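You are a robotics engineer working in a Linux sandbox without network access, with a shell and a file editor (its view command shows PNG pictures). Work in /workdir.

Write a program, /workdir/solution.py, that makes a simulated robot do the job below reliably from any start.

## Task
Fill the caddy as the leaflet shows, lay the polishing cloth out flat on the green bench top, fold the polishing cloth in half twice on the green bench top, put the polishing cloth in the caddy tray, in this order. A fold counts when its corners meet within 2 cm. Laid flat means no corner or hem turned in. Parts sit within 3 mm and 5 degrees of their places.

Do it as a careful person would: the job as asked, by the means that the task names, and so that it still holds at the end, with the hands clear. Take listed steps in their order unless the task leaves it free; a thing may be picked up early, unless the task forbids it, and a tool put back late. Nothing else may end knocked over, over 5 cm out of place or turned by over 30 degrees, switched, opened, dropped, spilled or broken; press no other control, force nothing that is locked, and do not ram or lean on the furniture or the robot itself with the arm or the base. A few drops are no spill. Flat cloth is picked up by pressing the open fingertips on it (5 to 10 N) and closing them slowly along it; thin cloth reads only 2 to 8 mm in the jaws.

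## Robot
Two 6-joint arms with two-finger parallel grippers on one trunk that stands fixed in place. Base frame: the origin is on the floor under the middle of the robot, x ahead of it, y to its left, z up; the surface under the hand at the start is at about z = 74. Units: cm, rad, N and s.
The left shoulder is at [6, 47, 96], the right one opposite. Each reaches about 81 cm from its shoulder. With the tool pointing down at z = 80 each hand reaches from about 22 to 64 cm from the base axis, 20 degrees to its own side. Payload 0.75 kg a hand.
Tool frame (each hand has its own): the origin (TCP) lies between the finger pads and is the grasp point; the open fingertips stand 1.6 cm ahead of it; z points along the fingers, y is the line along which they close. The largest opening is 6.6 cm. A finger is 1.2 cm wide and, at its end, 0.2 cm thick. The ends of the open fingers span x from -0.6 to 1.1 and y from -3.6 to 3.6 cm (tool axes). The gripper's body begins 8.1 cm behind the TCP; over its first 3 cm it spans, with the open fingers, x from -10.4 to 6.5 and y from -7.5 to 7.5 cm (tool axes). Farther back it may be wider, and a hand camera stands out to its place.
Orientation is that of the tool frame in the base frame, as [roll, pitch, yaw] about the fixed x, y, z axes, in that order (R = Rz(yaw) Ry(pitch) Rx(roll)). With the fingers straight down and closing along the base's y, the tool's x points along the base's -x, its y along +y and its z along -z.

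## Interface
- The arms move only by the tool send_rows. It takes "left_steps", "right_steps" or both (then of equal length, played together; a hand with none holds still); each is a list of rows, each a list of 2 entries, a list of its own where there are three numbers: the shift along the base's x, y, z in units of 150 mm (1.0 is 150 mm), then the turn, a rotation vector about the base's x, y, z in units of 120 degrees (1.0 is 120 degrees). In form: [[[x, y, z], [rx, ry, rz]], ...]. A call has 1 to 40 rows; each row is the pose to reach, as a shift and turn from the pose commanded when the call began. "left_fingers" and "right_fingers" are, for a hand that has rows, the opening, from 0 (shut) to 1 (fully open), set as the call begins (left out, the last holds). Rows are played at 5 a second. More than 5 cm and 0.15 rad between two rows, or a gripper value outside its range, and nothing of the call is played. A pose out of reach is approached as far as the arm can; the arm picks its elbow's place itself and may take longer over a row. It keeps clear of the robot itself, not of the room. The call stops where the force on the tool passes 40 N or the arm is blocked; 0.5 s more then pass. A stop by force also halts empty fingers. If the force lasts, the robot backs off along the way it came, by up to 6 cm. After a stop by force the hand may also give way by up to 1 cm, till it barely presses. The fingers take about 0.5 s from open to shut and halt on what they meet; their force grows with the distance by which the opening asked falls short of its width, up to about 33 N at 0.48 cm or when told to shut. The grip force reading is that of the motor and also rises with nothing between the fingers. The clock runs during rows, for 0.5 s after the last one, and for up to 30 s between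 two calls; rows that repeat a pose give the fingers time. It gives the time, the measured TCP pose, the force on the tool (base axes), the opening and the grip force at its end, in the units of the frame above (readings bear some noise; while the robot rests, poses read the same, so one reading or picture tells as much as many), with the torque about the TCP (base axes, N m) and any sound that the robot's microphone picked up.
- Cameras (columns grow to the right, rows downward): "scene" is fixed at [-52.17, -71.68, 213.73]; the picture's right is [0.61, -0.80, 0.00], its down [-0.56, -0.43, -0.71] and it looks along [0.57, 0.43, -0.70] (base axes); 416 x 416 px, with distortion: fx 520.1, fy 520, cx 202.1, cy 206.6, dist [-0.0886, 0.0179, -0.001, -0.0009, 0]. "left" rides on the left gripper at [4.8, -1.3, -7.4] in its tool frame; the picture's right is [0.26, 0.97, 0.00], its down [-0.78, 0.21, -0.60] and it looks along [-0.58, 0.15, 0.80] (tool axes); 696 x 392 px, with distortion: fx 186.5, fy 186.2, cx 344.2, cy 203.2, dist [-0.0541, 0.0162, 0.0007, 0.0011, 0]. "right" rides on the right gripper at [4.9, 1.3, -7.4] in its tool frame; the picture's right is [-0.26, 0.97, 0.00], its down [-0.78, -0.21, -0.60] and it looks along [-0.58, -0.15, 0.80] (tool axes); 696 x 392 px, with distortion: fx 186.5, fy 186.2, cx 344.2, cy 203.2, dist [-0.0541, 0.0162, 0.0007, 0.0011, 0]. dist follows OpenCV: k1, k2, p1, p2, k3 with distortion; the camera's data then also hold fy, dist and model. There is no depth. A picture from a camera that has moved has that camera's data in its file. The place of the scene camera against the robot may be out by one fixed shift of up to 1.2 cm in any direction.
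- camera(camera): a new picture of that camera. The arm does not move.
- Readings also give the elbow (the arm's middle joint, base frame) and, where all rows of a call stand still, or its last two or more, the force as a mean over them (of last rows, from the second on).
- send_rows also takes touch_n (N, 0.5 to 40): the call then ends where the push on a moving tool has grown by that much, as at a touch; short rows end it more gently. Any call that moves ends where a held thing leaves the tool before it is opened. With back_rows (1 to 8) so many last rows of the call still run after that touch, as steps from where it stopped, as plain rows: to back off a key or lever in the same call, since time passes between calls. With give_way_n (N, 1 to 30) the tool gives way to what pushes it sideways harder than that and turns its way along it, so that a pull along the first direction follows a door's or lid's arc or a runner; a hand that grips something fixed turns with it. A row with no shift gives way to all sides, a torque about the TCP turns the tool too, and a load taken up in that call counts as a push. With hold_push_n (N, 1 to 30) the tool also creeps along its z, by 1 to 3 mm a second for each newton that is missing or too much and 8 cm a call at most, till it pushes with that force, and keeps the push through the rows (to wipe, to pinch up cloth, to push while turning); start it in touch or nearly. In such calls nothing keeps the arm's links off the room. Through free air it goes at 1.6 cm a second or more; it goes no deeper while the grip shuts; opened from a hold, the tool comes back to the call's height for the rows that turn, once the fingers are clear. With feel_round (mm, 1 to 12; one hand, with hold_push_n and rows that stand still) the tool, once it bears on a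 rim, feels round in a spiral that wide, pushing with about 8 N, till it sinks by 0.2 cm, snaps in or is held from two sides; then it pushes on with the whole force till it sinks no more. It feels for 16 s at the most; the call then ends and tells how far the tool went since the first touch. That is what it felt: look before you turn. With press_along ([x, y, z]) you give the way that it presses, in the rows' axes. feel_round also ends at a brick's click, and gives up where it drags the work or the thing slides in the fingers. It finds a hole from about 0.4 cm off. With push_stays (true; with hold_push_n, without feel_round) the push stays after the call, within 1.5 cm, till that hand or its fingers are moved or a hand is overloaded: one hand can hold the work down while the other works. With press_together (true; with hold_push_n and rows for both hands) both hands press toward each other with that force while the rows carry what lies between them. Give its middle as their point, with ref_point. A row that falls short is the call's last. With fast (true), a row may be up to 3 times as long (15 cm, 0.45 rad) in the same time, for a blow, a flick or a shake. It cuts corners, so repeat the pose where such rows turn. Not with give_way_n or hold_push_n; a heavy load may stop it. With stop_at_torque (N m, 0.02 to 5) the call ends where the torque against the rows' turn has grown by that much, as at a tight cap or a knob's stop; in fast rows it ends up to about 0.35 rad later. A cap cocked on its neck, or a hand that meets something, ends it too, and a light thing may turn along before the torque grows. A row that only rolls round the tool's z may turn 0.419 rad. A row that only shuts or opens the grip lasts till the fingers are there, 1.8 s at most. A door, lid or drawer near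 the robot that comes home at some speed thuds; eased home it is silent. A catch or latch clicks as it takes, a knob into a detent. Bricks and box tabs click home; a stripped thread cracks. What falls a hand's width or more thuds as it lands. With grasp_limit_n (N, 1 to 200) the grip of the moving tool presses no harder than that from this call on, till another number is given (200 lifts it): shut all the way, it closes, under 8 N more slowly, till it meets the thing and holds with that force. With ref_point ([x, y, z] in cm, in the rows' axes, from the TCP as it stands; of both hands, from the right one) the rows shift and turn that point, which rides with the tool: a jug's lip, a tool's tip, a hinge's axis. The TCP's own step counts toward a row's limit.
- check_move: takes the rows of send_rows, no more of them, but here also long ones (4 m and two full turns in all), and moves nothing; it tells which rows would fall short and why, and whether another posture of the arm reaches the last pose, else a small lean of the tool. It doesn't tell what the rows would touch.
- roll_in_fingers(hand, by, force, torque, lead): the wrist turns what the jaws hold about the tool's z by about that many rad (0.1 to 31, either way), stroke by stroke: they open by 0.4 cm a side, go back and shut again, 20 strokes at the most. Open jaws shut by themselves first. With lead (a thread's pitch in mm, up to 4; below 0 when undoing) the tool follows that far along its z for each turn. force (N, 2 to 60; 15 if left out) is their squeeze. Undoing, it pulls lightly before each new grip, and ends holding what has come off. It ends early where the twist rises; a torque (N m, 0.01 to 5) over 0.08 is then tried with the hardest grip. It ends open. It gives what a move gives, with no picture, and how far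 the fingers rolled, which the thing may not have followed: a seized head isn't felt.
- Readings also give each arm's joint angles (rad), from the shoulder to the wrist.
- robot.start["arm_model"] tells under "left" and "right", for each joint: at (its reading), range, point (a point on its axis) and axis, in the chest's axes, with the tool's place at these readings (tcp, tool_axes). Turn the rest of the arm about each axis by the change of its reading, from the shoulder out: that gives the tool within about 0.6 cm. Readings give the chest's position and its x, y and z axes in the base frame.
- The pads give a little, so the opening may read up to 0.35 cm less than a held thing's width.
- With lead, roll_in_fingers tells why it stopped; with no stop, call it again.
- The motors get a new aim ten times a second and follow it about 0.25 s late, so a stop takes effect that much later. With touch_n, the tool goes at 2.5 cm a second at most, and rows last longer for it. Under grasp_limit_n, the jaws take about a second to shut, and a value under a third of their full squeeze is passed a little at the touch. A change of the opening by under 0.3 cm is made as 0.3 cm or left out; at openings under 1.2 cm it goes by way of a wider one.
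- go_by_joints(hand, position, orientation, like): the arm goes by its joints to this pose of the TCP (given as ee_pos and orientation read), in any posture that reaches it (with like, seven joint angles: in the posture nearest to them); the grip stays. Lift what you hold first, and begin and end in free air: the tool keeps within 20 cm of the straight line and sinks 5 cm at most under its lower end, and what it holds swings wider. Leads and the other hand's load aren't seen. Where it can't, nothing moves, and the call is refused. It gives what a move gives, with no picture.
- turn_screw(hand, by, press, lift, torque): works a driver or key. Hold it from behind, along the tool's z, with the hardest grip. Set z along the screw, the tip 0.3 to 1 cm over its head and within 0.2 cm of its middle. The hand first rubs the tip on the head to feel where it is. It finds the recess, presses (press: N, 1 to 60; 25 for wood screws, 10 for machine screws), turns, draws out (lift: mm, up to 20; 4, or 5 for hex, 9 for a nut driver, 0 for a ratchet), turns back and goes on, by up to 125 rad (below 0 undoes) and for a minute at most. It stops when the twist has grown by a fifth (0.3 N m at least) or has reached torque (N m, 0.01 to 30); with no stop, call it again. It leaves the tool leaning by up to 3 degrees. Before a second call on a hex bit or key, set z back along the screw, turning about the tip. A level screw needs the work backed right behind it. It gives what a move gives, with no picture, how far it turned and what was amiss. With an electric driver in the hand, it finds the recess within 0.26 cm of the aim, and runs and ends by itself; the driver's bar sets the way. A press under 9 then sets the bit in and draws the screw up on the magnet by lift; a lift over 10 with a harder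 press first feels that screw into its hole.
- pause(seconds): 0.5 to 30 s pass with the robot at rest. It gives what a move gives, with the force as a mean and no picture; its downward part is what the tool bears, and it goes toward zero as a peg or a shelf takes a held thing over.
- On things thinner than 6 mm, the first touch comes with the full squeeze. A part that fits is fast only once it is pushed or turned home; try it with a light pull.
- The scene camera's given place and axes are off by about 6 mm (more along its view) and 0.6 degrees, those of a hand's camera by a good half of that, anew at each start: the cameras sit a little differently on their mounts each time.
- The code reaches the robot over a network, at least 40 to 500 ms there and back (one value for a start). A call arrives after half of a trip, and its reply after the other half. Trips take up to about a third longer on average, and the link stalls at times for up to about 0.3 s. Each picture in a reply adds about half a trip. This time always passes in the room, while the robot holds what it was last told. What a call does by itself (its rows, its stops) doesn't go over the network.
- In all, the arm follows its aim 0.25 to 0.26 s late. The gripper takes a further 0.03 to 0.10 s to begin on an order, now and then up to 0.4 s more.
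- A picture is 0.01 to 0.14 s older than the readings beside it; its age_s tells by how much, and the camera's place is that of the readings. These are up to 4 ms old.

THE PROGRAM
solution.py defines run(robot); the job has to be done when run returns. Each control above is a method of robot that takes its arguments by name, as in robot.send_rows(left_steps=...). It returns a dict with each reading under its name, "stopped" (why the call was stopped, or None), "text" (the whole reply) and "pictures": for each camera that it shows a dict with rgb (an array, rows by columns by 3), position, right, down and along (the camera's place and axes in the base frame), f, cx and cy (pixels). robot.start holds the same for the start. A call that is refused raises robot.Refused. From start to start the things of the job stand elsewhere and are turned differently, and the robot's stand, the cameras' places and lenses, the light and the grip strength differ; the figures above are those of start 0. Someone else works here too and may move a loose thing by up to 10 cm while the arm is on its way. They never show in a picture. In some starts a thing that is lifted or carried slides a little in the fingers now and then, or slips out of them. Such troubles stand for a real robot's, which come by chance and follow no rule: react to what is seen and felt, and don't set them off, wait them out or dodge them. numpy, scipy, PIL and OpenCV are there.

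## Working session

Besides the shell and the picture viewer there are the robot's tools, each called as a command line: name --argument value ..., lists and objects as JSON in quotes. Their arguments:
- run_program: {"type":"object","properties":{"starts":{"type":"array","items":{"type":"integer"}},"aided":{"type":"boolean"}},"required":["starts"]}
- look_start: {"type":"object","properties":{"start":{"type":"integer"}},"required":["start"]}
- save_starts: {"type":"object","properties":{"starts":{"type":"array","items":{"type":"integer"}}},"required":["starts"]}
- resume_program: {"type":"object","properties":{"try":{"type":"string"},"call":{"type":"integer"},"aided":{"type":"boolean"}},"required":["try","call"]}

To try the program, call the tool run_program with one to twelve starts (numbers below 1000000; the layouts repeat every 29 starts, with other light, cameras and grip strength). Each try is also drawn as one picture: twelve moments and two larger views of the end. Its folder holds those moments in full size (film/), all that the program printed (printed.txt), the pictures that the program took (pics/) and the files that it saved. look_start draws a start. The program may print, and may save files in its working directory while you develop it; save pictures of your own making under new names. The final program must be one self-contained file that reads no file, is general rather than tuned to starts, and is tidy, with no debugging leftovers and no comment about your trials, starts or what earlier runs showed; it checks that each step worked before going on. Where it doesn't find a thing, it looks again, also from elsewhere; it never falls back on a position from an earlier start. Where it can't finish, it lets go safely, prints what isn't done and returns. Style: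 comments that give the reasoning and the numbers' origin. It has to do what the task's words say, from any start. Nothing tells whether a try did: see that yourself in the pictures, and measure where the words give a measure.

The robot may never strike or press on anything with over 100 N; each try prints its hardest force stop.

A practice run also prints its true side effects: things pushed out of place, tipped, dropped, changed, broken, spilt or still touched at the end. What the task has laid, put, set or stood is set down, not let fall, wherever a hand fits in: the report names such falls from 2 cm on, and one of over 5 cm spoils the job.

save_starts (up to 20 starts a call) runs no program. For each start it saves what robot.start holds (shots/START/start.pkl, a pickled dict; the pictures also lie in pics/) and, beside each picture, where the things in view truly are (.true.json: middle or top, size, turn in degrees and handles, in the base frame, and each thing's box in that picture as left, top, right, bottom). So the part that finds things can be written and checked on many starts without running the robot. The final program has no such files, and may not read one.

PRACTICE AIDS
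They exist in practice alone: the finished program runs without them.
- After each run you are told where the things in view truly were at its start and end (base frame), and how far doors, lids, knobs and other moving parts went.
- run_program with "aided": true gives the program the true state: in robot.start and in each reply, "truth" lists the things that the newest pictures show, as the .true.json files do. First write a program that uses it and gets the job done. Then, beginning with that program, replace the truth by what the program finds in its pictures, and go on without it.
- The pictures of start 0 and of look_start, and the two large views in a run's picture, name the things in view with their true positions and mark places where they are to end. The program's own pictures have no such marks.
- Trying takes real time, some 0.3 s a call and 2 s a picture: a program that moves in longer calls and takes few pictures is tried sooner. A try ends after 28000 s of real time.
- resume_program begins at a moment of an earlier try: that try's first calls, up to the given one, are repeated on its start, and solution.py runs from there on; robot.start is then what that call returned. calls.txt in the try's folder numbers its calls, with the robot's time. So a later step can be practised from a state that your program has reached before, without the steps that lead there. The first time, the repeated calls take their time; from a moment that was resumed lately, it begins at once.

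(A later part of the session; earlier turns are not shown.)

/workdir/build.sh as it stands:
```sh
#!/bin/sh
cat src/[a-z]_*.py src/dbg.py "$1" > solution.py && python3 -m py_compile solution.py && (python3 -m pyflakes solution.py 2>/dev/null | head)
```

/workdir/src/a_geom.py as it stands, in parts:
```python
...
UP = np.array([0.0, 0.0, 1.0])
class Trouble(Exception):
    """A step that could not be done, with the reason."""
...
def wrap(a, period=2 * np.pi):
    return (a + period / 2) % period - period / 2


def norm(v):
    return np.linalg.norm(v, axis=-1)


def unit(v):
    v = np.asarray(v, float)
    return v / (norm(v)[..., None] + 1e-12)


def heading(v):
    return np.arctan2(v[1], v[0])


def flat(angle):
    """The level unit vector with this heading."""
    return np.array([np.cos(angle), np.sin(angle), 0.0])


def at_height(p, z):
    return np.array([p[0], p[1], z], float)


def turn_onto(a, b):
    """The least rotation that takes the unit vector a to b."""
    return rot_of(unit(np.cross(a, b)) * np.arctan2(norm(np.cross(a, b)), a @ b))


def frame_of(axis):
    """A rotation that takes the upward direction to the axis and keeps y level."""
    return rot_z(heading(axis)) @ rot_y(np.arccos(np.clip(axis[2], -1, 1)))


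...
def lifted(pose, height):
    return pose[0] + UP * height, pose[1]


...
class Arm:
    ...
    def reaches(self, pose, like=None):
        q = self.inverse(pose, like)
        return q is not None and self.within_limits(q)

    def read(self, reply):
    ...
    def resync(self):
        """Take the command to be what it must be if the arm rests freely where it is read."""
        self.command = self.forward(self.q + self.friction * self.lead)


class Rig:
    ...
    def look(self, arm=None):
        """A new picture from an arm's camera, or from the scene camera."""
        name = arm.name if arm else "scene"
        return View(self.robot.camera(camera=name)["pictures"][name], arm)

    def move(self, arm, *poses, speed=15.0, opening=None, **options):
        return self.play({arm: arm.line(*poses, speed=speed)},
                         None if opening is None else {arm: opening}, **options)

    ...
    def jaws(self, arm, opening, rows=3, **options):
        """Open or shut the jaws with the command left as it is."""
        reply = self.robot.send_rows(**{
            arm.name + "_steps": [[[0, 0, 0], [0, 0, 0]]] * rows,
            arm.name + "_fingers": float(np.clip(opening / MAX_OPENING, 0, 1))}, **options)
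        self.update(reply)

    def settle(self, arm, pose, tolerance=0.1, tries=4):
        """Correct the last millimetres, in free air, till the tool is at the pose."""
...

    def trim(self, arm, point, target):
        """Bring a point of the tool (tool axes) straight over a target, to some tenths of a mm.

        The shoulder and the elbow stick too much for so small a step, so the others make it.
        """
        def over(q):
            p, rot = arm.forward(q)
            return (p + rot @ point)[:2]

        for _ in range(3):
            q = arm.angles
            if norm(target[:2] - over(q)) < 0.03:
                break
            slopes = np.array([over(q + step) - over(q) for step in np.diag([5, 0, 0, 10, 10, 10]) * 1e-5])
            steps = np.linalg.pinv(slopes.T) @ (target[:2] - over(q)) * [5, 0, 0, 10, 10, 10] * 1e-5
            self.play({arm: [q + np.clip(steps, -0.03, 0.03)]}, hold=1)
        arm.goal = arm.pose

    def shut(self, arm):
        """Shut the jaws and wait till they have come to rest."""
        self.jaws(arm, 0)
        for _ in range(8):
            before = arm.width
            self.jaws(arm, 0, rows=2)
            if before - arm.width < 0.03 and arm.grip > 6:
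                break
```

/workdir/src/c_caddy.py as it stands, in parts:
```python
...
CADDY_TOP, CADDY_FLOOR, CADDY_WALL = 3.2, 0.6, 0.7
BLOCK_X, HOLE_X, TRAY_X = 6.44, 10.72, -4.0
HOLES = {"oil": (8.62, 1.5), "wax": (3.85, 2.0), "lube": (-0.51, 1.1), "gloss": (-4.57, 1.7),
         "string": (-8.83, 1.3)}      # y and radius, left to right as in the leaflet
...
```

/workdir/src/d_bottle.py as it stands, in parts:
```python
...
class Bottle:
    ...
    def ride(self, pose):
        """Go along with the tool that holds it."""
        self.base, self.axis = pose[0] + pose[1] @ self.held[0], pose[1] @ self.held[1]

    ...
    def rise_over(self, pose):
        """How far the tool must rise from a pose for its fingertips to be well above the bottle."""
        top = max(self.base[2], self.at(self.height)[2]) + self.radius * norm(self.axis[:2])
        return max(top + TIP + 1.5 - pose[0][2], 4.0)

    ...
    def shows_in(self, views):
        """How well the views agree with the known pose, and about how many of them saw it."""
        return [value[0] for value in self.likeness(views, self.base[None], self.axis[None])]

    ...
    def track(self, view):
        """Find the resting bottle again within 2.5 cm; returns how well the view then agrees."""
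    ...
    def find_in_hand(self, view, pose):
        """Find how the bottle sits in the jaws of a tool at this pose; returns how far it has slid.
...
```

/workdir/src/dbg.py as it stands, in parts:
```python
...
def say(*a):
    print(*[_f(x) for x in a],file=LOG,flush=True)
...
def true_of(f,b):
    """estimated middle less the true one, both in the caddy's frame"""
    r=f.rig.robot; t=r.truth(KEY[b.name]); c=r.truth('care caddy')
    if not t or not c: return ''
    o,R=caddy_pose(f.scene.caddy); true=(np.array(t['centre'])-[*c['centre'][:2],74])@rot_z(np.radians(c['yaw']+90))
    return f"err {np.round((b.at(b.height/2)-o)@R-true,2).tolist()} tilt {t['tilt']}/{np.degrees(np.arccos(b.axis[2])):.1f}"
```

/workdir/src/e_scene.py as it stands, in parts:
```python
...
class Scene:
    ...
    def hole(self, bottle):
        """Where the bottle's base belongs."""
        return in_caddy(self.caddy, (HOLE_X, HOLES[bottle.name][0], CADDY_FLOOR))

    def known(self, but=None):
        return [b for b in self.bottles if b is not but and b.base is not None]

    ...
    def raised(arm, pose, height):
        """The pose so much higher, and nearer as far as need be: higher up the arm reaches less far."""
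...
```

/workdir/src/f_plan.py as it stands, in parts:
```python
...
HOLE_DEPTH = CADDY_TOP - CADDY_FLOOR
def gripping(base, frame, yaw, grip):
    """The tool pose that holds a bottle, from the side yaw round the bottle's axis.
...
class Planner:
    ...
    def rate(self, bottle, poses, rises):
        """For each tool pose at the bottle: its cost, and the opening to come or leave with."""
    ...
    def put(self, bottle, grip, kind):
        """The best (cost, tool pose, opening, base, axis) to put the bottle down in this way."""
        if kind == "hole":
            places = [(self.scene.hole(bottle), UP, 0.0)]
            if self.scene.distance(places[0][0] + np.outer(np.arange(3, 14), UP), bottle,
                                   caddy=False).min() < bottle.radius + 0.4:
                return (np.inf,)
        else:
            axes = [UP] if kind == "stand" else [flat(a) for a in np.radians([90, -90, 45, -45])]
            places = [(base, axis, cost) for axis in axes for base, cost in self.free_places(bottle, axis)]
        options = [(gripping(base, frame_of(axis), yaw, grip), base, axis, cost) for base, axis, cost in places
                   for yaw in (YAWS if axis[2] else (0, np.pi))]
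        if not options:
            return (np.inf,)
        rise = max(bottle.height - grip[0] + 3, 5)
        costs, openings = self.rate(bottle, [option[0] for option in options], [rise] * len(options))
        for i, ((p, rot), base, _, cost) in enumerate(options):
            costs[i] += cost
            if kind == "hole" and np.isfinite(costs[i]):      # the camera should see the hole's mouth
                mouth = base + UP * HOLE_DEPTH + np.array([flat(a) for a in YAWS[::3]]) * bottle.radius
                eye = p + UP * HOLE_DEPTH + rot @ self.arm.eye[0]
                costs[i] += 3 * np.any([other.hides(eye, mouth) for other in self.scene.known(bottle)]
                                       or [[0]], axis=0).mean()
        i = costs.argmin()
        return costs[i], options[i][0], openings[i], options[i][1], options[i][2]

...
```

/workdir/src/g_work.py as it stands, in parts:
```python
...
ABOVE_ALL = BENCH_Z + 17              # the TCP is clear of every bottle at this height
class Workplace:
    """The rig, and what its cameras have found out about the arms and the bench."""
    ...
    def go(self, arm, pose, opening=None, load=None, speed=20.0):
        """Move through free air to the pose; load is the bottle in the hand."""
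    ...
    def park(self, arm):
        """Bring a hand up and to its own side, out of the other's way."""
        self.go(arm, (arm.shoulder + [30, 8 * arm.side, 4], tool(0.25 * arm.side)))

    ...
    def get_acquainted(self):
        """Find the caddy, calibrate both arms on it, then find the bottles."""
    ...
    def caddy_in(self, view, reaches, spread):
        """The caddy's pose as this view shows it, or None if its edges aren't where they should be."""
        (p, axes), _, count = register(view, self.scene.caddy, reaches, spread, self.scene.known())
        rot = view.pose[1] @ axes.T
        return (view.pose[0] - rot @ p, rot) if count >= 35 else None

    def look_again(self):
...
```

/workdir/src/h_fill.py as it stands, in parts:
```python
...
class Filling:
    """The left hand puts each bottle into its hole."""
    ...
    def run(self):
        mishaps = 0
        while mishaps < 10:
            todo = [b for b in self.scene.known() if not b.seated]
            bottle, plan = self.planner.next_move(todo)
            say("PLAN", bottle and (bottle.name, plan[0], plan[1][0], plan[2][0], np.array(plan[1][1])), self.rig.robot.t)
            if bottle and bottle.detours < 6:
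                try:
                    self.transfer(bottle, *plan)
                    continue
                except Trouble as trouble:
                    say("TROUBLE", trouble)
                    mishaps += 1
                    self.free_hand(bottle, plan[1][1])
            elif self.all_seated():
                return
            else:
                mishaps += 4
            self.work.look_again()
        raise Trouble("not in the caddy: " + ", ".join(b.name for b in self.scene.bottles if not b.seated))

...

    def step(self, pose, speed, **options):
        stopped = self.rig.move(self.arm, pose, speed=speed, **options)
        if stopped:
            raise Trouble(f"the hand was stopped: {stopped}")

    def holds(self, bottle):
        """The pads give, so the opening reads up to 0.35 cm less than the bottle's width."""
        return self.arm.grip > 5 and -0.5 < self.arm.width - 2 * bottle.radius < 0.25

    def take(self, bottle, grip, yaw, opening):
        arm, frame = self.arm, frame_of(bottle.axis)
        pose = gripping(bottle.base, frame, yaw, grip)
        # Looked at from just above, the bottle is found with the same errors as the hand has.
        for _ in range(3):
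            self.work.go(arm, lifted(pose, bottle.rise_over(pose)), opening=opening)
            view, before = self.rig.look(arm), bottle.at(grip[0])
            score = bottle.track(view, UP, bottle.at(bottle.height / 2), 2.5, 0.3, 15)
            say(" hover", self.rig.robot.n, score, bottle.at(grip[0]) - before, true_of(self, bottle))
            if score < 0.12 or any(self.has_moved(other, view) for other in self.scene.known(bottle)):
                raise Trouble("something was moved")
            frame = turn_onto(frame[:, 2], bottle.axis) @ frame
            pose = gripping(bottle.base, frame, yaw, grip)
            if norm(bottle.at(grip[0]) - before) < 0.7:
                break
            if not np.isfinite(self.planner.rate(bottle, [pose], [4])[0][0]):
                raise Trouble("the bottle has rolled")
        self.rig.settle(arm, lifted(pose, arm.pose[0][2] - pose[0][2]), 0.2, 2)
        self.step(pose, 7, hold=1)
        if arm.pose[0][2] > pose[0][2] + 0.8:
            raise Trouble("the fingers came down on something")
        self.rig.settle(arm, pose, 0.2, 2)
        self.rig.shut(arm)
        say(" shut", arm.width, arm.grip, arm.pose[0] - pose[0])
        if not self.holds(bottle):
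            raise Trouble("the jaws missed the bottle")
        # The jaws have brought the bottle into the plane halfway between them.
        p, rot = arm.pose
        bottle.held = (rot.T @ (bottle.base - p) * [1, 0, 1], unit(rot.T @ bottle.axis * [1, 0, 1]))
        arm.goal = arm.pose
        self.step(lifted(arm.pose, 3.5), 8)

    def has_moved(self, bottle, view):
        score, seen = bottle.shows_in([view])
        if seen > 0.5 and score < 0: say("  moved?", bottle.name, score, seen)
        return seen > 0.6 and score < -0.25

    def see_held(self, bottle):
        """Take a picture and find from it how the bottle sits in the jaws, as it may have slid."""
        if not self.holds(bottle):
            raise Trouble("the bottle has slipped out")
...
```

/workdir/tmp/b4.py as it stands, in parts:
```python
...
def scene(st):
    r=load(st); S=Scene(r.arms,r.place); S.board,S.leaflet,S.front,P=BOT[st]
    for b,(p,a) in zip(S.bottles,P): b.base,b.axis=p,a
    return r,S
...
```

```bash
cd /workdir && python3 - <<'E'
import re
s=open('src/h_fill.py').read()
a=s.index('    def take(self'); 
new='''    def take(self, bottle, grip, yaw, opening):
        arm, frame = self.arm, frame_of(bottle.axis)
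        pose = gripping(bottle.base, frame, yaw, grip)
        # Looked at from just above, the bottle is found with the same errors as the hand has.
        for _ in range(3):
            self.work.go(arm, lifted(pose, bottle.rise_over(pose)), opening=opening)
            view, before = self.rig.look(arm), bottle.at(grip[0])
            score = bottle.track(view)
            say(" hover", self.rig.robot.n, score, bottle.at(grip[0]) - before, true_of(self, bottle))
            if score < -0.05 or any(self.has_moved(other, view) for other in self.scene.known(bottle)):
                raise Trouble("something was moved")
            frame = turn_onto(frame[:, 2], bottle.axis) @ frame
            pose = gripping(bottle.base, frame, yaw, grip)
            if norm(bottle.at(grip[0]) - before) < 0.7:
                break
            if not np.isfinite(self.planner.rate(bottle, [pose], [4])[0][0]):
                raise Trouble("the bottle has rolled")
        self.rig.settle(arm, lifted(pose, arm.pose[0][2] - pose[0][2]), 0.2, 2)
        self.step(pose, speed=7, hold=1)
        if arm.pose[0][2] > pose[0][2] + 0.8:
            raise Trouble("the fingers came down on something")
        self.rig.settle(arm, pose, 0.2, 2)
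        self.rig.shut(arm)
        say(" shut", arm.width, arm.grip, arm.pose[0] - pose[0])
        if not self.holds(bottle):
            raise Trouble("the jaws missed the bottle")
        # The jaws have brought the bottle into the plane halfway between them.
        p, rot = arm.goal = arm.pose
        bottle.held = (rot.T @ (bottle.base - p) * [1, 0, 1], unit(rot.T @ bottle.axis * [1, 0, 1]))
        self.step(lifted(arm.pose, 3.5), speed=8)

    def has_moved(self, bottle, view):
        score, seen = bottle.shows_in([view])
        if seen > 0.5 and score < 0: say("  moved?", bottle.name, score, seen)
        return seen > 0.6 and score < -0.25

    def see_held(self, bottle):
        """Take a picture and find from it how the bottle sits in the jaws, as it may have slid."""
        if not self.holds(bottle):
            raise Trouble("the bottle has slipped out")
        view, was = self.rig.look(self.arm), bottle.held
        bottle.find_in_hand(view, self.arm.pose)
        say(" held", self.rig.robot.n, bottle.held[0] - was[0], bottle.held[1] - was[1], true_of(self, bottle))
        return view

    def come_over(self, bottle, pose):
        self.work.go(self.arm, lifted(pose, 0.5), load=bottle)
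        self.rig.settle(self.arm, pose, 0.3, 2)

    @staticmethod
    def placing(bottle, base, axis, like):
        """The tool pose nearest to like that gives the held bottle this base and axis."""
        rot = turn_onto(like[1] @ bottle.held[1], axis) @ like[1]
        return base - rot @ bottle.held[0], rot

    def set_down(self, bottle, pose, base, axis):
        self.come_over(bottle, lifted(pose, 3.0))
        self.see_held(bottle)
        pose = self.placing(bottle, base, axis, pose)
        self.step(lifted(pose, 0.8), speed=6)
        self.rig.settle(self.arm, lifted(pose, 0.8), 0.2, 2)
        # The arm is soft: aimed 0.35 cm too low, it sets the bottle down with some 3 N.
        self.step(lifted(pose, -0.35), speed=3, hold=1, free=False)
        bottle.ride(self.arm.pose)
        say(" set", bottle.base - base)
        bottle.base, bottle.axis = at_height(bottle.base, base[2]), axis

    def see_mouth(self, bottle):
        """The middle of the hole's mouth, from the same picture as the bottle in the jaws."""
        view = self.see_held(bottle)
        caddy = (self.work.caddy_in(view, (6, 4, 2.5), (0.3, 0.01))
                 or self.work.caddy_in(view, (16, 10, 6, 4, 2.5), (1.0, 0.03)))
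        if caddy is None:
            raise Trouble("the caddy was moved")
        mouth = caddy[0] + caddy[1] @ [HOLE_X, HOLES[bottle.name][0], CADDY_TOP]
        say("  mouth", mouth - self.scene.hole(bottle) - UP * HOLE_DEPTH, "base-mouth", bottle.base - mouth)
        # The caddy is light and may have slid.
        self.scene.move_caddy(self.scene.caddy + np.r_[(mouth - self.scene.hole(bottle))[:2], 0])
        return mouth

    def insert(self, bottle, pose):
        """Bring the base over its hole by sight and work it in.

        The hole is only 1 mm wider all round, and the joints stick too much to hit that. So the
        bottle comes leaning: its low rim dips into the mouth and is pushed against the wall,
        which centres it, and there it is straightened.
        """
        arm, outward = self.arm, flat(heading(pose[1][:, 2]))
        self.come_over(bottle, lifted(pose, HOLE_DEPTH + 2.5))
        for way in (outward, -outward) * 3:
            mouth = self.see_mouth(bottle)

            def at(ahead, up, lean):
                return self.placing(bottle, mouth + way * ahead + UP * up, unit(UP + way * lean), pose)

            def depth():
                bottle.ride(arm.pose)
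                say("   at", (bottle.base - mouth) @ np.c_[way, np.cross(UP, way), UP], arm.force.round())
                return mouth[2] - bottle.base[2]

            if not arm.reaches(at(0.3, 1.4, 0.15)):
                way = -way
            say("  way", way @ outward)
            self.step(at(-0.3, 1.4, 0.15), speed=5, hold=1)
            self.step(at(-0.3, 0.6, 0.15), speed=3, hold=1)
            depth()  # say(
            self.step(at(-0.3, -0.35, 0.15), speed=2, hold=1, free=False)
            depth()  # say(
            self.step(at(0.25, -0.5, 0.15), speed=1, hold=1, free=False)
            depth()  # say(
            self.step(at(0.2, -0.6, 0.07), at(0.1, -0.8, 0), at(0, -1.3, 0), speed=1, hold=2, free=False)
            if depth() > 0.6:
                self.step(at(0, -HOLE_DEPTH - 0.35, 0), speed=3, hold=2, free=False)
                if depth() > HOLE_DEPTH - 0.7:
                    bottle.base, bottle.axis = self.scene.hole(bottle), UP
                    return
            self.step(at(0, 0.5, 0), at(0, 3.0, 0), speed=4, hold=1)
            self.step(at(0, 2.3, 0), speed=4, hold=2)
        raise Trouble("the bottle didn't go into its hole")

    def let_go(self, bottle, opening):
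        arm = self.arm
        if not self.holds(bottle):
            raise Trouble("the bottle has slipped out")
        self.rig.jaws(arm, opening, rows=4)
        bottle.held = None
        arm.resync()
        arm.goal = arm.pose
        self.step(lifted(arm.pose, bottle.rise_over(arm.pose)), speed=9)

    def free_hand(self, bottle, grip):
        """After a mishap: put down what is still held, and rise clear."""
        arm = self.arm
        if self.holds(bottle) and bottle.held:
            self.rig.move(arm, lifted(arm.goal, 3.5), speed=6)
            self.see_held(bottle)
            put = min((self.planner.put(bottle, grip, kind) for kind in ("stand", "lay")), key=lambda p: p[0])
            if np.isfinite(put[0]):
                self.set_down(bottle, put[1], *put[3:])
                self.let_go(bottle, put[2])
                return
        bottle.held = None
        self.rig.jaws(arm, max(arm.width + 0.8, 2 * bottle.radius + 0.9))
        self.rig.move(arm, self.scene.raised(arm, arm.pose, max(ABOVE_ALL - arm.pose[0][2], 1)), speed=9)
'''
s=s[:a]+new
s=s.replace('''    def step(self, pose, speed, **options):
        stopped = self.rig.move(self.arm, pose, speed=speed, **options)''','''    def step(self, *poses, **options):
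        stopped = self.rig.move(self.arm, *poses, **options)''')
s=s.replace('''                    say("TROUBLE", trouble)
''','''                    say("TROUBLE", trouble); abort_check()
''')
open('src/h_fill.py','w').write(s)

s=open('src/e_scene.py').read()
s=s.replace('''    def known(self, but=None):''','''    def move_caddy(self, place):
        self.caddy = place
        for bottle in self.bottles:
            if bottle.seated:
                bottle.base = self.hole(bottle)

    def known(self, but=None):''')
open('src/e_scene.py','w').write(s)

s=open('src/f_plan.py').read()
s=s.replace('''            if kind == "hole" and np.isfinite(costs[i]):      # the camera should see the hole's mouth
''','''            if kind == "hole" and np.isfinite(costs[i]):
                # The camera should see the hole's mouth, and the block not end-on.
                costs[i] += 2 * max(abs(wrap(heading(rot[:, 2]) - self.scene.caddy[2])) - 0.8, 0)
''')
open('src/f_plan.py','w').write(s)

s=open('src/g_work.py').read()
s=s.replace('''        rot = view.pose[1] @ axes.T
        return (view.pose[0] - rot @ p, rot) if count >= 35 else None''','''        rot = view.pose[1] @ axes.T
        say("  count", count)
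        return (view.pose[0] - rot @ p, rot) if count >= 30 else None''')
open('src/g_work.py','w').write(s)

s=open('src/a_geom.py').read()
a=s.index('    def trim(self'); b=s.index('    def shut(self')
s=s[:a]+s[b:]
open('src/a_geom.py','w').write(s)

s=open('src/dbg.py').read()
s+='''
class Abort(Exception): pass
NTROUBLE=[0,3]
def abort_check():
    NTROUBLE[0]+=1
    if NTROUBLE[0]>=NTROUBLE[1]: raise Abort('too many troubles')
'''
open('src/dbg.py','w').write(s)
E
cat tmp/b3.py; cat build.sh; cat tmp/p1.py | head -40; (time python3 tmp/b3.py) 2>&1 | tail -20
```

```text
import sys; sys.path.insert(0,'tmp')
from b1 import *
def draw(v,B):
    im=v.rgb.copy()
    for b in B:
        if b.base is None: continue
        (p,t,o,c),f=b.outline(v.pose[0])
        for u in v.project(b.base+p@f): cv2.circle(im,(int(round(u[0])),int(round(u[1]))),0,(255,0,255))
    return im
if __name__=='__main__':
  out={}
  for st in [int(a) for a in sys.argv[1:]] or CAL:
    r=load(st); V=[v for v in r.views if v.name=='left'][:10]; t=time.time(); o=f'{st}'; S=Scene(r.arms,r.place); S.find_furniture(V)
    cy=r.T('care caddy')['centre'][1]; bd=r.T('board'); o+=f" bd{S.board-[*in_caddy(r.place,np.array(bd['centre'])-[44.3,cy,74])[:2],D(bd['yaw']+90)]} lf{S.leaflet-[0,cy,0] if S.leaflet is not None else None} front {S.front}\n   "
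    for b in sorted(S.bottles,key=lambda b:b.colour is None):
        k=b.name; s=b.search(V,np.arange(20,76,.9),r.place[1]+np.arange(-16,45,.9)); c,ax,T=true_axis(r,k)
        e=b.at(b.height/2)-c; o+=f" | {k[:4]} {s:.2f} e{norm(e):.2f} t{np.degrees(np.arccos(b.axis[2])):.0f}/{T['tilt']}"
    out[st]=(S.board,S.leaflet,S.front,[(b.base,b.axis) for b in S.bottles])
    print(o,round(time.time()-t,1))
  if len(sys.argv)==1: pickle.dump(out,open('tmp/bot8.pkl','wb'))
#!/bin/sh
cat src/[a-z]_*.py src/dbg.py "$1" > solution.py && python3 -m py_compile solution.py && (python3 -m pyflakes solution.py 2>/dev/null | head)
import sys; sys.path.insert(0,'tmp')
from dev import *
KEY=dict(oil='oil',wax='wax',lube='lubricant',gloss='gloss',string='cleaner')
FLIP=int(os.environ.get('FLIP',1))
def truth_scene(s):
    T={}
    for f in glob.glob(f'shots/{s}/pics/*.true.json'):
        for t in json.load(open(f))['things']: T[t['name']]=t
    arms=[Arm(n,START0) for n in('left','right')]; cy=T['care caddy']['centre'][1]
    S=Scene(arms,np.array([44.3,cy,0])); b=T.get('brown work board') or dict(centre=[45.3,cy+19.5],yaw=-90)
    S.board=np.array([*b['centre'][:2],D(b['yaw']+90)]); S.front=24.8
    S.leaflet={16:[68,cy+6.3,.1],18:[68.5,cy+7.9,-.03],21:[67.5,cy,.07],3:[68,cy-10,.07],9:[71,cy-8.4,-.1]}.get(s,[68.5,cy,0]); S.leaflet=np.array(S.leaflet,float)
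    for b in S.bottles:
        t=next(t for n,t in T.items() if KEY[b.name] in n and 'goal' not in n)
        b.axis=rot_z(D(t['yaw']))@rot_x(D(t['tilt']))@UP; c=np.array(t['centre'])
        if t['tilt']>3:
            if t['tilt']<88:
                A=[b.axis,b.axis*[-1,-1,1]]; b.axis=max(A,key=lambda a:S.distance(c+np.outer([-.4*b.height,.2*b.height],a),b).min())
            elif abs(b.axis[1])>.5: b.axis=b.axis*np.sign(b.axis[1]*(c[1]-cy-19.5))*(FLIP if c[1]-cy>19 else 1)
            else: b.axis=b.axis*FLIP
        b.base=c-b.axis*b.height/2
    return arms,S
if __name__=='__main__':
  for s in [int(a) for a in sys.argv[1:]] or range(29):
    arms,S=truth_scene(s); P=Planner(arms[0],S); o=f'{s:2d} cy{S.caddy[1]:.0f}'; t=time.time()
    for _ in range(14):
        todo=[b for b in S.bottles if not b.seated]; best=None
        if not todo: break
        b,p=P.next_move(todo)
        if not b: o+=' STUCK '+str([b.name for b in todo]); break
        kind,pick,put=p
        if kind=='hole' and pick[0]+put[0]<.8: o+=' '+b.name[:2]; b.base,b.axis=put[3:]; b.seated=True; continue
        o+=f" |{b.name[:2]} {kind[0]} {pick[0]:.1f}+{put[0]:.1f} t{np.degrees(pick[1][1]):.0f}"+(f" s{pick[1][0]:.0f} h{pick[1][2]:.1f} @{put[3][0]:.0f},{put[3][1]-S.caddy[1]:.0f}" if kind!='hole' else f" y{np.degrees(heading(put[1][1][:,2])):.0f}")
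        b.base,b.axis=put[3:]; b.seated=kind=='hole'; b.detours+=1
    print(o,round(time.time()-t),flush=True)
66 bd[-0.15  0.09  0.  ] lf[70.5  -0.53 -0.24] front 24.75
    | stri 0.98 e0.13 t77/79 | glos 1.01 e0.09 t0/0 | wax 0.85 e0.07 t0/0 | oil 0.48 e0.15 t91/90 | lube 1.01 e0.13 t0/0 7.2
67 bd[-0.16 -0.3   0.02] lf[71.   -8.43 -0.1 ] front 24.75
    | stri 0.95 e0.10 t0/0 | glos 1.05 e0.12 t90/90 | wax 0.82 e0.02 t1/0 | oil 0.92 e0.25 t91/90 | lube 0.91 e0.06 t1/0 7.0
68 bd[ 0.1   0.14 -0.05] lf[68.5   1.52  0.07] front 25.25
    | stri 0.86 e0.22 t92/90 | glos 0.89 e0.09 t0/0 | wax 0.77 e0.16 t2/0 | oil 0.71 e0.04 t1/0 | lube 1.01 e0.08 t1/0 6.9
72 bd[-0.13  0.01  0.  ] lf[71.   -0.78 -0.24] front 24.75
    | stri 0.94 e0.12 t1/0 | glos 0.82 e0.11 t1/0 | wax 0.54 e0.09 t93/90 | oil 0.88 e0.05 t68/69 | lube 1.08 e0.11 t1/0 6.4
74 bd[-0.14 -0.    0.  ] lf[68.    6.33  0.1 ] front 24.75
    | stri 0.85 e0.10 t89/90 | glos 0.93 e0.04 t0/0 | wax 1.03 e0.15 t1/0 | oil 0.77 e0.18 t50/49 | lube 1.03 e0.09 t71/72 7.1
76 bd[-0.08  0.09  0.  ] lf[68.5   7.93 -0.03] front 24.75
    | stri 0.70 e0.17 t72/70 | glos 1.01 e0.32 t91/90 | wax 0.83 e0.17 t1/0 | oil 1.03 e0.12 t0/0 | lube 1.06 e0.15 t93/90 6.5
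79 bd[-0.29  0.11  0.02] lf[67.5   0.17  0.07] front 24.25
    | stri 0.60 e0.19 t93/90 | glos 0.84 e0.23 t89/90 | wax 0.92 e0.07 t90/90 | oil 0.86 e0.07 t70/71 | lube 0.94 e0.10 t1/0 6.7
81 bd[ 0.18 -0.    0.  ] lf[68.5   1.93 -0.03] front 25.25
    | stri 0.90 e0.08 t71/72 | glos 1.06 e0.09 t1/0 | wax 0.58 e0.07 t93/90 | oil 0.98 e0.11 t1/0 | lube 0.80 e0.05 t0/0 6.9

real	1m29.148s
user	1m28.744s
sys	0m0.552s
```

```bash
cd /workdir && cat > tmp/e7.py <<'E'
def main(robot):
    import os; say(os.getcwd())
    w=Workplace(robot); w.get_acquainted(); say('acq',robot.t,w.scene.caddy,[b.name for b in w.scene.known()])
    pickle.dump(([(a.offsets,a.mount) for a in w.rig.arms],w.scene.caddy,w.scene.board,w.scene.leaflet,w.scene.front),open('cal.pkl','wb'))
    Filling(w).run(); w.park(w.left); say('done',robot.t); print('done',robot.t,NTROUBLE[0])
E
./build.sh tmp/e7.py
```

```text
(no output)
```

run_program --starts '[90,108,103,110,105,114,91,95]' --aided true

```text
start 90: the program ran to its end; ended at 637 s after 280 calls; force stops 0; side effects: none; picture: runs/011_start90/film.png
truly, at the start (base frame, cm): lemon oil bottle middle [52.8, 34.0, 79.9], turned 15.0 degrees; paste wax jar middle [27.8, 47.7, 75.9], turned 2.0 degrees; nut lubricant stick middle [45.4, 44.1, 78.0], turned 90.0 degrees; lacquer gloss bottle middle [38.8, 42.2, 80.7], turned 62.0 degrees; string cleaner bottle middle [61.7, 28.7, 75.2], turned 2.0 degrees; polishing cloth middle [50.5, -34.6, 75.9], its own corners [[43.2, -30.9, 74.1], [43.2, -40.6, 74.8], [60.1, -34.5, 74.1], [49.8, -22.3, 74.1]], 25% lying open; green bench top top [64.8, -1.5, 74.0], turned 90.0 degrees; caddy tray top [40.3, 19.0, 74.6], turned -90.0 degrees; care caddy middle [44.3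, 19.0, 75.6], turned -90.0 degrees; brown work board middle [46.9, 38.0, 74.6], turned -89.0 degrees; caddy leaflet middle [76.8, 11.1, 87.3], turned -86.0 degrees
truly, at the end (base frame, cm): lemon oil bottle middle [55.0, 27.6, 79.3], turned 125.0 degrees; paste wax jar middle [55.0, 22.9, 77.6], turned -124.0 degrees; nut lubricant stick middle [55.1, 18.5, 78.6], turned -135.0 degrees; lacquer gloss bottle middle [55.0, 14.5, 80.1], turned -35.0 degrees; string cleaner bottle middle [55.2, 10.2, 79.1], turned -35.0 degrees; polishing cloth middle [50.5, -34.6, 75.9], its own corners [[43.2, -30.9, 74.1], [43.2, -40.6, 74.8], [60.1, -34.5, 74.1], [49.8, -22.3, 74.1]], 25% lying open; green bench top top [64.8, -1.5, 74.0], turned 90.0 degrees; caddy tray top [40.4, 19.0, 74.6], turned -90.0 degrees; folded red t-shirt middle [46.2, -64.4, 76.9], turned -89.0 degrees; folded red t-shirt middle [47.9, -63.9, 74.9], turned -91.0 degrees; brown work board middle [46.9, 38.0, 74.6], turned -89.0 degrees
done 636.7 2

start 108: the program ran to its end; ended at 521 s after 254 calls; force stops 0; side effects: none; picture: runs/011_start108/film.png
truly, at the start (base frame, cm): lemon oil bottle middle [55.1, 31.9, 78.0], turned -173.0 degrees; paste wax jar middle [27.4, 35.6, 75.9], turned -86.0 degrees; nut lubricant stick middle [55.8, 37.8, 79.2], turned -79.0 degrees; lacquer gloss bottle middle [41.0, 50.7, 75.6], turned 4.0 degrees; string cleaner bottle middle [60.5, 28.7, 75.2], turned 179.0 degrees; polishing cloth middle [47.1, -34.0, 75.9], its own corners [[42.7, -25.7, 74.1], [36.4, -33.1, 75.1], [55.4, -38.6, 74.1], [54.9, -26.2, 74.1]], 25% lying open; green bench top top [64.8, -1.5, 74.0], turned 90.0 degrees; caddy tray top [40.3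, 19.0, 74.6], turned -90.0 degrees; care caddy middle [44.3, 19.0, 75.6], turned -90.0 degrees; brown work board middle [48.0, 37.9, 74.6], turned -87.0 degrees; caddy leaflet middle [77.1, 21.7, 87.3], turned -86.0 degrees
truly, at the end (base frame, cm): lemon oil bottle middle [55.1, 27.4, 79.3], turned 157.0 degrees; paste wax jar middle [55.0, 22.8, 77.6], turned -93.0 degrees; nut lubricant stick middle [54.9, 18.5, 78.6], turned -64.0 degrees; lacquer gloss bottle middle [54.9, 14.3, 80.1], turned -105.0 degrees; string cleaner bottle middle [54.9, 10.1, 79.1], turned -17.0 degrees; polishing cloth middle [47.1, -34.0, 75.9], its own corners [[42.7, -25.7, 74.1], [36.4, -33.1, 75.1], [55.4, -38.6, 74.1], [54.9, -26.2, 74.1]], 25% lying open; green bench top top [64.8, -1.5, 74.0], turned 90.0 degrees; caddy tray top [40.3, 19.0, 74.6], turned -90.0 degrees; folded red t-shirt middle [46.2, -64.4, 76.9], turned -89.0 degrees; folded red t-shirt middle [47.9, -63.9, 74.9], turned -91.0 degrees; brown work board middle [48.0, 37.9, 74.6], turned -87.0 degrees
done 520.8 0

start 103: the program ran to its end; ended at 402 s after 179 calls; force stops 0; side effects: none; picture: runs/011_start103/film.png
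truly, at the start (base frame, cm): lemon oil bottle middle [66.2, 45.0, 78.1], turned 133.0 degrees; paste wax jar middle [33.6, 51.1, 78.2], turned -131.0 degrees; nut lubricant stick middle [57.0, 42.4, 77.4], turned 66.0 degrees; lacquer gloss bottle middle [46.2, 55.4, 79.5], turned -179.0 degrees; string cleaner bottle middle [26.0, 45.0, 75.2], turned -177.0 degrees; polishing cloth middle [49.0, -20.6, 76.0], its own corners [[43.7, -15.6, 74.1], [40.2, -24.2, 74.4], [56.5, -25.1, 74.1], [51.1, -9.0, 74.1]], 22% lying open; green bench top top [64.8, 8.5, 74.0], turned 90.0 degrees; caddy tray top [40.3, 29.0, 74.6], turned -90.0 degrees; care caddy middle [44.3, 29.0, 75.6], turned -90.0 degrees; brown work board middle [45.3, 48.5, 74.6], turned -90.0 degrees
truly, at the end (base frame, cm): lemon oil bottle middle [55.0, 37.6, 79.3], turned -2.0 degrees; paste wax jar middle [55.1, 32.8, 77.6], turned -56.0 degrees; nut lubricant stick middle [55.0, 28.4, 78.6], turned -52.0 degrees; lacquer gloss bottle middle [54.9, 24.5, 80.1], turned -179.0 degrees; string cleaner bottle middle [55.0, 20.3, 79.1], turned -117.0 degrees; polishing cloth middle [49.0, -20.6, 76.0], its own corners [[43.7, -15.6, 74.1], [40.2, -24.2, 74.4], [56.5, -25.1, 74.1], [51.1, -9.0, 74.1]], 22% lying open; caddy tray top [40.3, 29.0, 74.6], turned -90.0 degrees; folded red t-shirt middle [46.2, -54.4, 76.9], turned -89.0 degrees; brown work board middle [45.3, 48.5, 74.6], turned -90.0 degrees; folded red t-shirt middle [47.9, -53.9, 74.9], turned -91.0 degrees; care caddy middle [44.3, 29.0, 75.6], turned -90.0 degrees
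done 401.5 0

start 110: the program ran to its end; ended at 508 s after 267 calls; force stops 0; side effects: care wax is still touched; picture: runs/011_start110/film.png
truly, at the start (base frame, cm): lemon oil bottle middle [41.3, 39.2, 79.9], turned 93.0 degrees; paste wax jar middle [26.0, 48.2, 75.9], turned 35.0 degrees; nut lubricant stick middle [36.6, 42.0, 79.2], turned -139.0 degrees; lacquer gloss bottle middle [51.1, 43.4, 80.7], turned -18.0 degrees; string cleaner bottle middle [32.9, 32.3, 77.7], turned 171.0 degrees; polishing cloth middle [48.3, -35.7, 76.0], its own corners [[44.1, -29.9, 74.1], [39.3, -37.9, 74.9], [55.9, -38.9, 74.1], [53.7, -25.7, 74.1]], 22% lying open; green bench top top [64.8, -1.5, 74.0], turned 90.0 degrees; caddy tray top [40.3, 19.0, 74.6], turned -90.0 degrees; care caddy middle [44.3, 19.0, 75.6], turned -90.0 degrees; brown work board middle [45.3, 38.5, 74.6], turned -90.0 degrees
truly, at the end (base frame, cm): lemon oil bottle middle [55.1, 27.5, 79.3], turned -88.0 degrees; paste wax jar middle [54.9, 22.9, 82.6], turned -43.0 degrees; nut lubricant stick middle [55.1, 18.5, 78.6], turned -109.0 degrees; lacquer gloss bottle middle [55.0, 14.4, 80.1], turned -19.0 degrees; string cleaner bottle middle [55.0, 10.2, 79.1], turned -117.0 degrees; polishing cloth middle [48.3, -35.7, 76.0], its own corners [[44.1, -29.9, 74.1], [39.3, -37.9, 74.9], [55.9, -38.9, 74.1], [53.7, -25.7, 74.1]], 22% lying open; green bench top top [64.8, -1.5, 74.0], turned 90.0 degrees; caddy tray top [40.4, 18.9, 74.6], turned -90.0 degrees; care caddy middle [44.4, 19.0, 75.6], turned -90.0 degrees; brown work board middle [45.3, 38.5, 74.6], turned -90.0 degrees; caddy leaflet middle [77.5, 20.3, 87.3], turned -93.0 degrees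; folded red t-shirt middle [46.2, -64.4, 76.9], turned -89.0 degrees; folded red t-shirt middle [47.9, -63.9, 74.9], turned -91.0 degrees
EXC .py", line 1696, in abort_check
    if NTROUBLE[0]>=NTROUBLE[1]: raise Abort('too many troubles')
                                 ^^^^^^^^^^^^^^^^^^^^^^^^^^^^^^^^
<run_path>.Abort: too many troubles

start 105: the program ran to its end; ended at 478 s after 212 calls; force stops 0; side effects: none; picture: runs/011_start105/film.png
truly, at the start (base frame, cm): lemon oil bottle middle [50.4, 42.7, 79.9], turned 168.0 degrees; paste wax jar middle [51.6, 35.4, 78.2], turned -148.0 degrees; nut lubricant stick middle [36.6, 48.6, 75.0], turned -3.0 degrees; lacquer gloss bottle middle [57.1, 50.9, 75.6], turned 176.0 degrees; string cleaner bottle middle [66.1, 36.6, 76.6], turned 118.0 degrees; polishing cloth middle [43.0, -33.9, 76.1], its own corners [[38.2, -29.5, 74.1], [34.2, -37.4, 74.4], [49.4, -34.6, 74.1], [48.4, -23.7, 74.1]], 21% lying open; green bench top top [64.8, -1.5, 74.0], turned 90.0 degrees; caddy tray top [40.3, 19.0, 74.6], turned -90.0 degrees; care caddy middle [44.3, 19.0, 75.6], turned -90.0 degrees; brown work board middle [45.9, 38.4, 74.6], turned -94.0 degrees; caddy leaflet middle [78.0, 25.5, 87.3], turned -92.0 degrees
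truly, at the end (base frame, cm): lemon oil bottle middle [54.8, 27.7, 79.3], turned -178.0 degrees; paste wax jar middle [54.8, 23.0, 77.6], turned 122.0 degrees; nut lubricant stick middle [54.9, 18.6, 78.6], turned -29.0 degrees; lacquer gloss bottle middle [54.8, 14.5, 80.1], turned -90.0 degrees; string cleaner bottle middle [54.9, 10.3, 79.1], turned 75.0 degrees; polishing cloth middle [43.0, -33.9, 76.1], its own corners [[38.2, -29.5, 74.1], [34.2, -37.4, 74.4], [49.4, -34.6, 74.1], [48.4, -23.7, 74.1]], 21% lying open; green bench top top [64.8, -1.5, 74.0], turned 90.0 degrees; caddy tray top [40.2, 19.0, 74.6], turned -90.0 degrees; folded red t-shirt middle [46.2, -64.4, 76.9], turned -89.0 degrees; folded red t-shirt middle [47.9, -63.9, 74.9], turned -91.0 degrees; brown work board middle [45.8, 38.4, 74.6], turned -94.0 degrees
done 477.4 0

start 114: the program ran to its end; ended at 541 s after 274 calls; force stops 0; side effects: none; picture: runs/011_start114/film.png
truly, at the start (base frame, cm): lemon oil bottle middle [55.1, 36.2, 79.9], turned -86.0 degrees; paste wax jar middle [45.2, 44.5, 75.9], turned -2.0 degrees; nut lubricant stick middle [64.9, 32.3, 77.4], turned 40.0 degrees; lacquer gloss bottle middle [38.6, 46.1, 75.6], turned 179.0 degrees; string cleaner bottle middle [55.4, 28.7, 79.7], turned 165.0 degrees; polishing cloth middle [52.5, -41.5, 76.0], its own corners [[45.1, -36.5, 74.8], [42.2, -43.5, 75.4], [62.9, -42.0, 74.1], [56.6, -31.0, 74.1]], 23% lying open; green bench top top [64.8, -6.5, 74.0], turned 90.0 degrees; caddy tray top [40.3, 14.0, 74.6], turned -90.0 degrees; care caddy middle [44.3, 14.0, 75.6], turned -90.0 degrees
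truly, at the end (base frame, cm): lemon oil bottle middle [55.0, 22.6, 79.3], turned 3.0 degrees; paste wax jar middle [55.0, 17.8, 77.6], turned 29.0 degrees; nut lubricant stick middle [54.9, 13.5, 78.6], turned 60.0 degrees; lacquer gloss bottle middle [54.9, 9.5, 80.1], turned 53.0 degrees; string cleaner bottle middle [55.0, 5.1, 79.1], turned 90.0 degrees; polishing cloth middle [52.5, -41.5, 76.0], its own corners [[45.1, -36.5, 74.8], [42.2, -43.5, 75.4], [62.9, -42.0, 74.1], [56.6, -31.0, 74.1]], 23% lying open; green bench top top [64.8, -6.5, 74.0], turned 90.0 degrees; caddy tray top [40.2, 14.1, 74.6], turned -90.0 degrees; folded red t-shirt middle [46.2, -69.4, 76.9], turned -89.0 degrees; folded red t-shirt middle [47.9, -68.9, 74.9], turned -91.0 degrees; brown work board middle [45.3, 33.5, 74.6], turned -90.0 degrees
done 541.2 1

start 91: the program ran to its end; ended at 373 s after 164 calls; force stops 0; side effects: care string is still touched; picture: runs/011_start91/film.png
truly, at the start (base frame, cm): lemon oil bottle middle [41.9, 48.0, 79.9], turned 49.0 degrees; paste wax jar middle [29.7, 43.8, 78.2], turned -108.0 degrees; nut lubricant stick middle [31.9, 38.3, 77.2], turned 3.0 degrees; lacquer gloss bottle middle [52.8, 46.1, 80.7], turned 122.0 degrees; string cleaner bottle middle [55.8, 39.7, 79.7], turned 176.0 degrees; polishing cloth middle [42.6, -28.1, 75.9], its own corners [[35.7, -21.2, 74.1], [33.5, -29.8, 75.4], [43.4, -25.6, 79.2], [47.2, -18.1, 74.1]], 21% lying open; green bench top top [64.8, 3.5, 74.0], turned 90.0 degrees; caddy tray top [40.3, 24.0, 74.6], turned -90.0 degrees; care caddy middle [44.3, 24.0, 75.6], turned -90.0 degrees; brown work board middle [45.2, 43.5, 74.6], turned -89.0 degrees
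truly, at the end (base frame, cm): lemon oil bottle middle [55.0, 32.7, 79.3], turned 124.0 degrees; paste wax jar middle [54.9, 27.9, 77.6], turned -18.0 degrees; nut lubricant stick middle [55.1, 23.4, 78.6], turned 26.0 degrees; lacquer gloss bottle middle [55.0, 19.4, 80.1], turned 123.0 degrees; string cleaner bottle middle [54.5, 15.2, 86.7], turned -143.0 degrees; polishing cloth middle [42.6, -28.1, 75.9], its own corners [[35.7, -21.2, 74.1], [33.5, -29.8, 75.4], [43.4, -25.6, 79.2], [47.2, -18.1, 74.1]], 21% lying open; green bench top top [64.8, 3.5, 74.0], turned 90.0 degrees; caddy tray top [40.3, 24.0, 74.6], turned -90.0 degrees; care caddy middle [44.3, 24.0, 75.6], turned -90.0 degrees; caddy leaflet middle [79.2, 17.1, 87.3], turned -107.0 degrees; folded red t-shirt middle [46.2, -59.4, 76.9], turned -89.0 degrees; folded red t-shirt middle [47.9, -58.9, 74.9], turned -91.0 degrees; brown work board middle [45.2, 43.5, 74.6], turned -89.0 degrees
EXC      ~~~~~~~~~~~^^^^^^
  File "solution.py", line 231, in follow
    raise Trouble(f"the {self.name} hand can't reach {np.round(pose[0])}")
<run_path>.Trouble: the left hand can't reach [55. 15. 89.]

start 95: the program ran to its end; ended at 591 s after 248 calls; force stops 0; side effects: none; picture: runs/011_start95/film.png
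truly, at the start (base frame, cm): lemon oil bottle middle [37.1, 48.7, 75.4], turned -179.0 degrees; paste wax jar middle [31.6, 40.5, 78.2], turned 97.0 degrees; nut lubricant stick middle [42.5, 39.6, 79.2], turned -93.0 degrees; lacquer gloss bottle middle [37.7, 36.8, 80.7], turned -176.0 degrees; string cleaner bottle middle [54.6, 33.7, 77.2], turned 5.0 degrees; polishing cloth middle [52.8, -35.8, 76.0], its own corners [[47.1, -30.6, 74.1], [43.2, -37.1, 75.1], [61.6, -38.5, 74.1], [53.5, -26.1, 74.1]], 22% lying open; green bench top top [64.8, -1.5, 74.0], turned 90.0 degrees; caddy tray top [40.3, 19.0, 74.6], turned -90.0 degrees; brown work board middle [45.5, 38.4, 74.6], turned -90.0 degrees; care caddy middle [44.3, 19.0, 75.6], turned -90.0 degrees; caddy leaflet middle [79.4, 15.1, 87.3], turned -106.0 degrees
truly, at the end (base frame, cm): lemon oil bottle middle [37.1, 48.7, 75.4], turned -179.0 degrees; paste wax jar middle [55.0, 22.8, 77.6], turned -160.0 degrees; nut lubricant stick middle [55.0, 18.4, 78.6], turned -73.0 degrees; lacquer gloss bottle middle [55.0, 14.5, 80.1], turned 79.0 degrees; string cleaner bottle middle [54.9, 10.3, 79.1], turned 148.0 degrees; polishing cloth middle [52.8, -35.8, 76.0], its own corners [[47.1, -30.6, 74.1], [43.2, -37.1, 75.1], [61.6, -38.5, 74.1], [53.5, -26.1, 74.1]], 22% lying open; green bench top top [64.8, -1.5, 74.0], turned 90.0 degrees; caddy tray top [40.3, 19.0, 74.6], turned -90.0 degrees; folded red t-shirt middle [46.2, -64.4, 76.9], turned -89.0 degrees; folded red t-shirt middle [47.9, -63.9, 74.9], turned -91.0 degrees; care caddy middle [44.3, 19.0, 75.6], turned -90.0 degrees; brown work board middle [45.5, 38.4, 74.6], turned -90.0 degrees
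EXC ~~~~~~^^
  File "solution.py", line 1481, in run
    raise Trouble("not in the caddy: " + ", ".join(b.name for b in self.scene.bottles if not b.seated))
<run_path>.Trouble: not in the caddy: wax, oil
```

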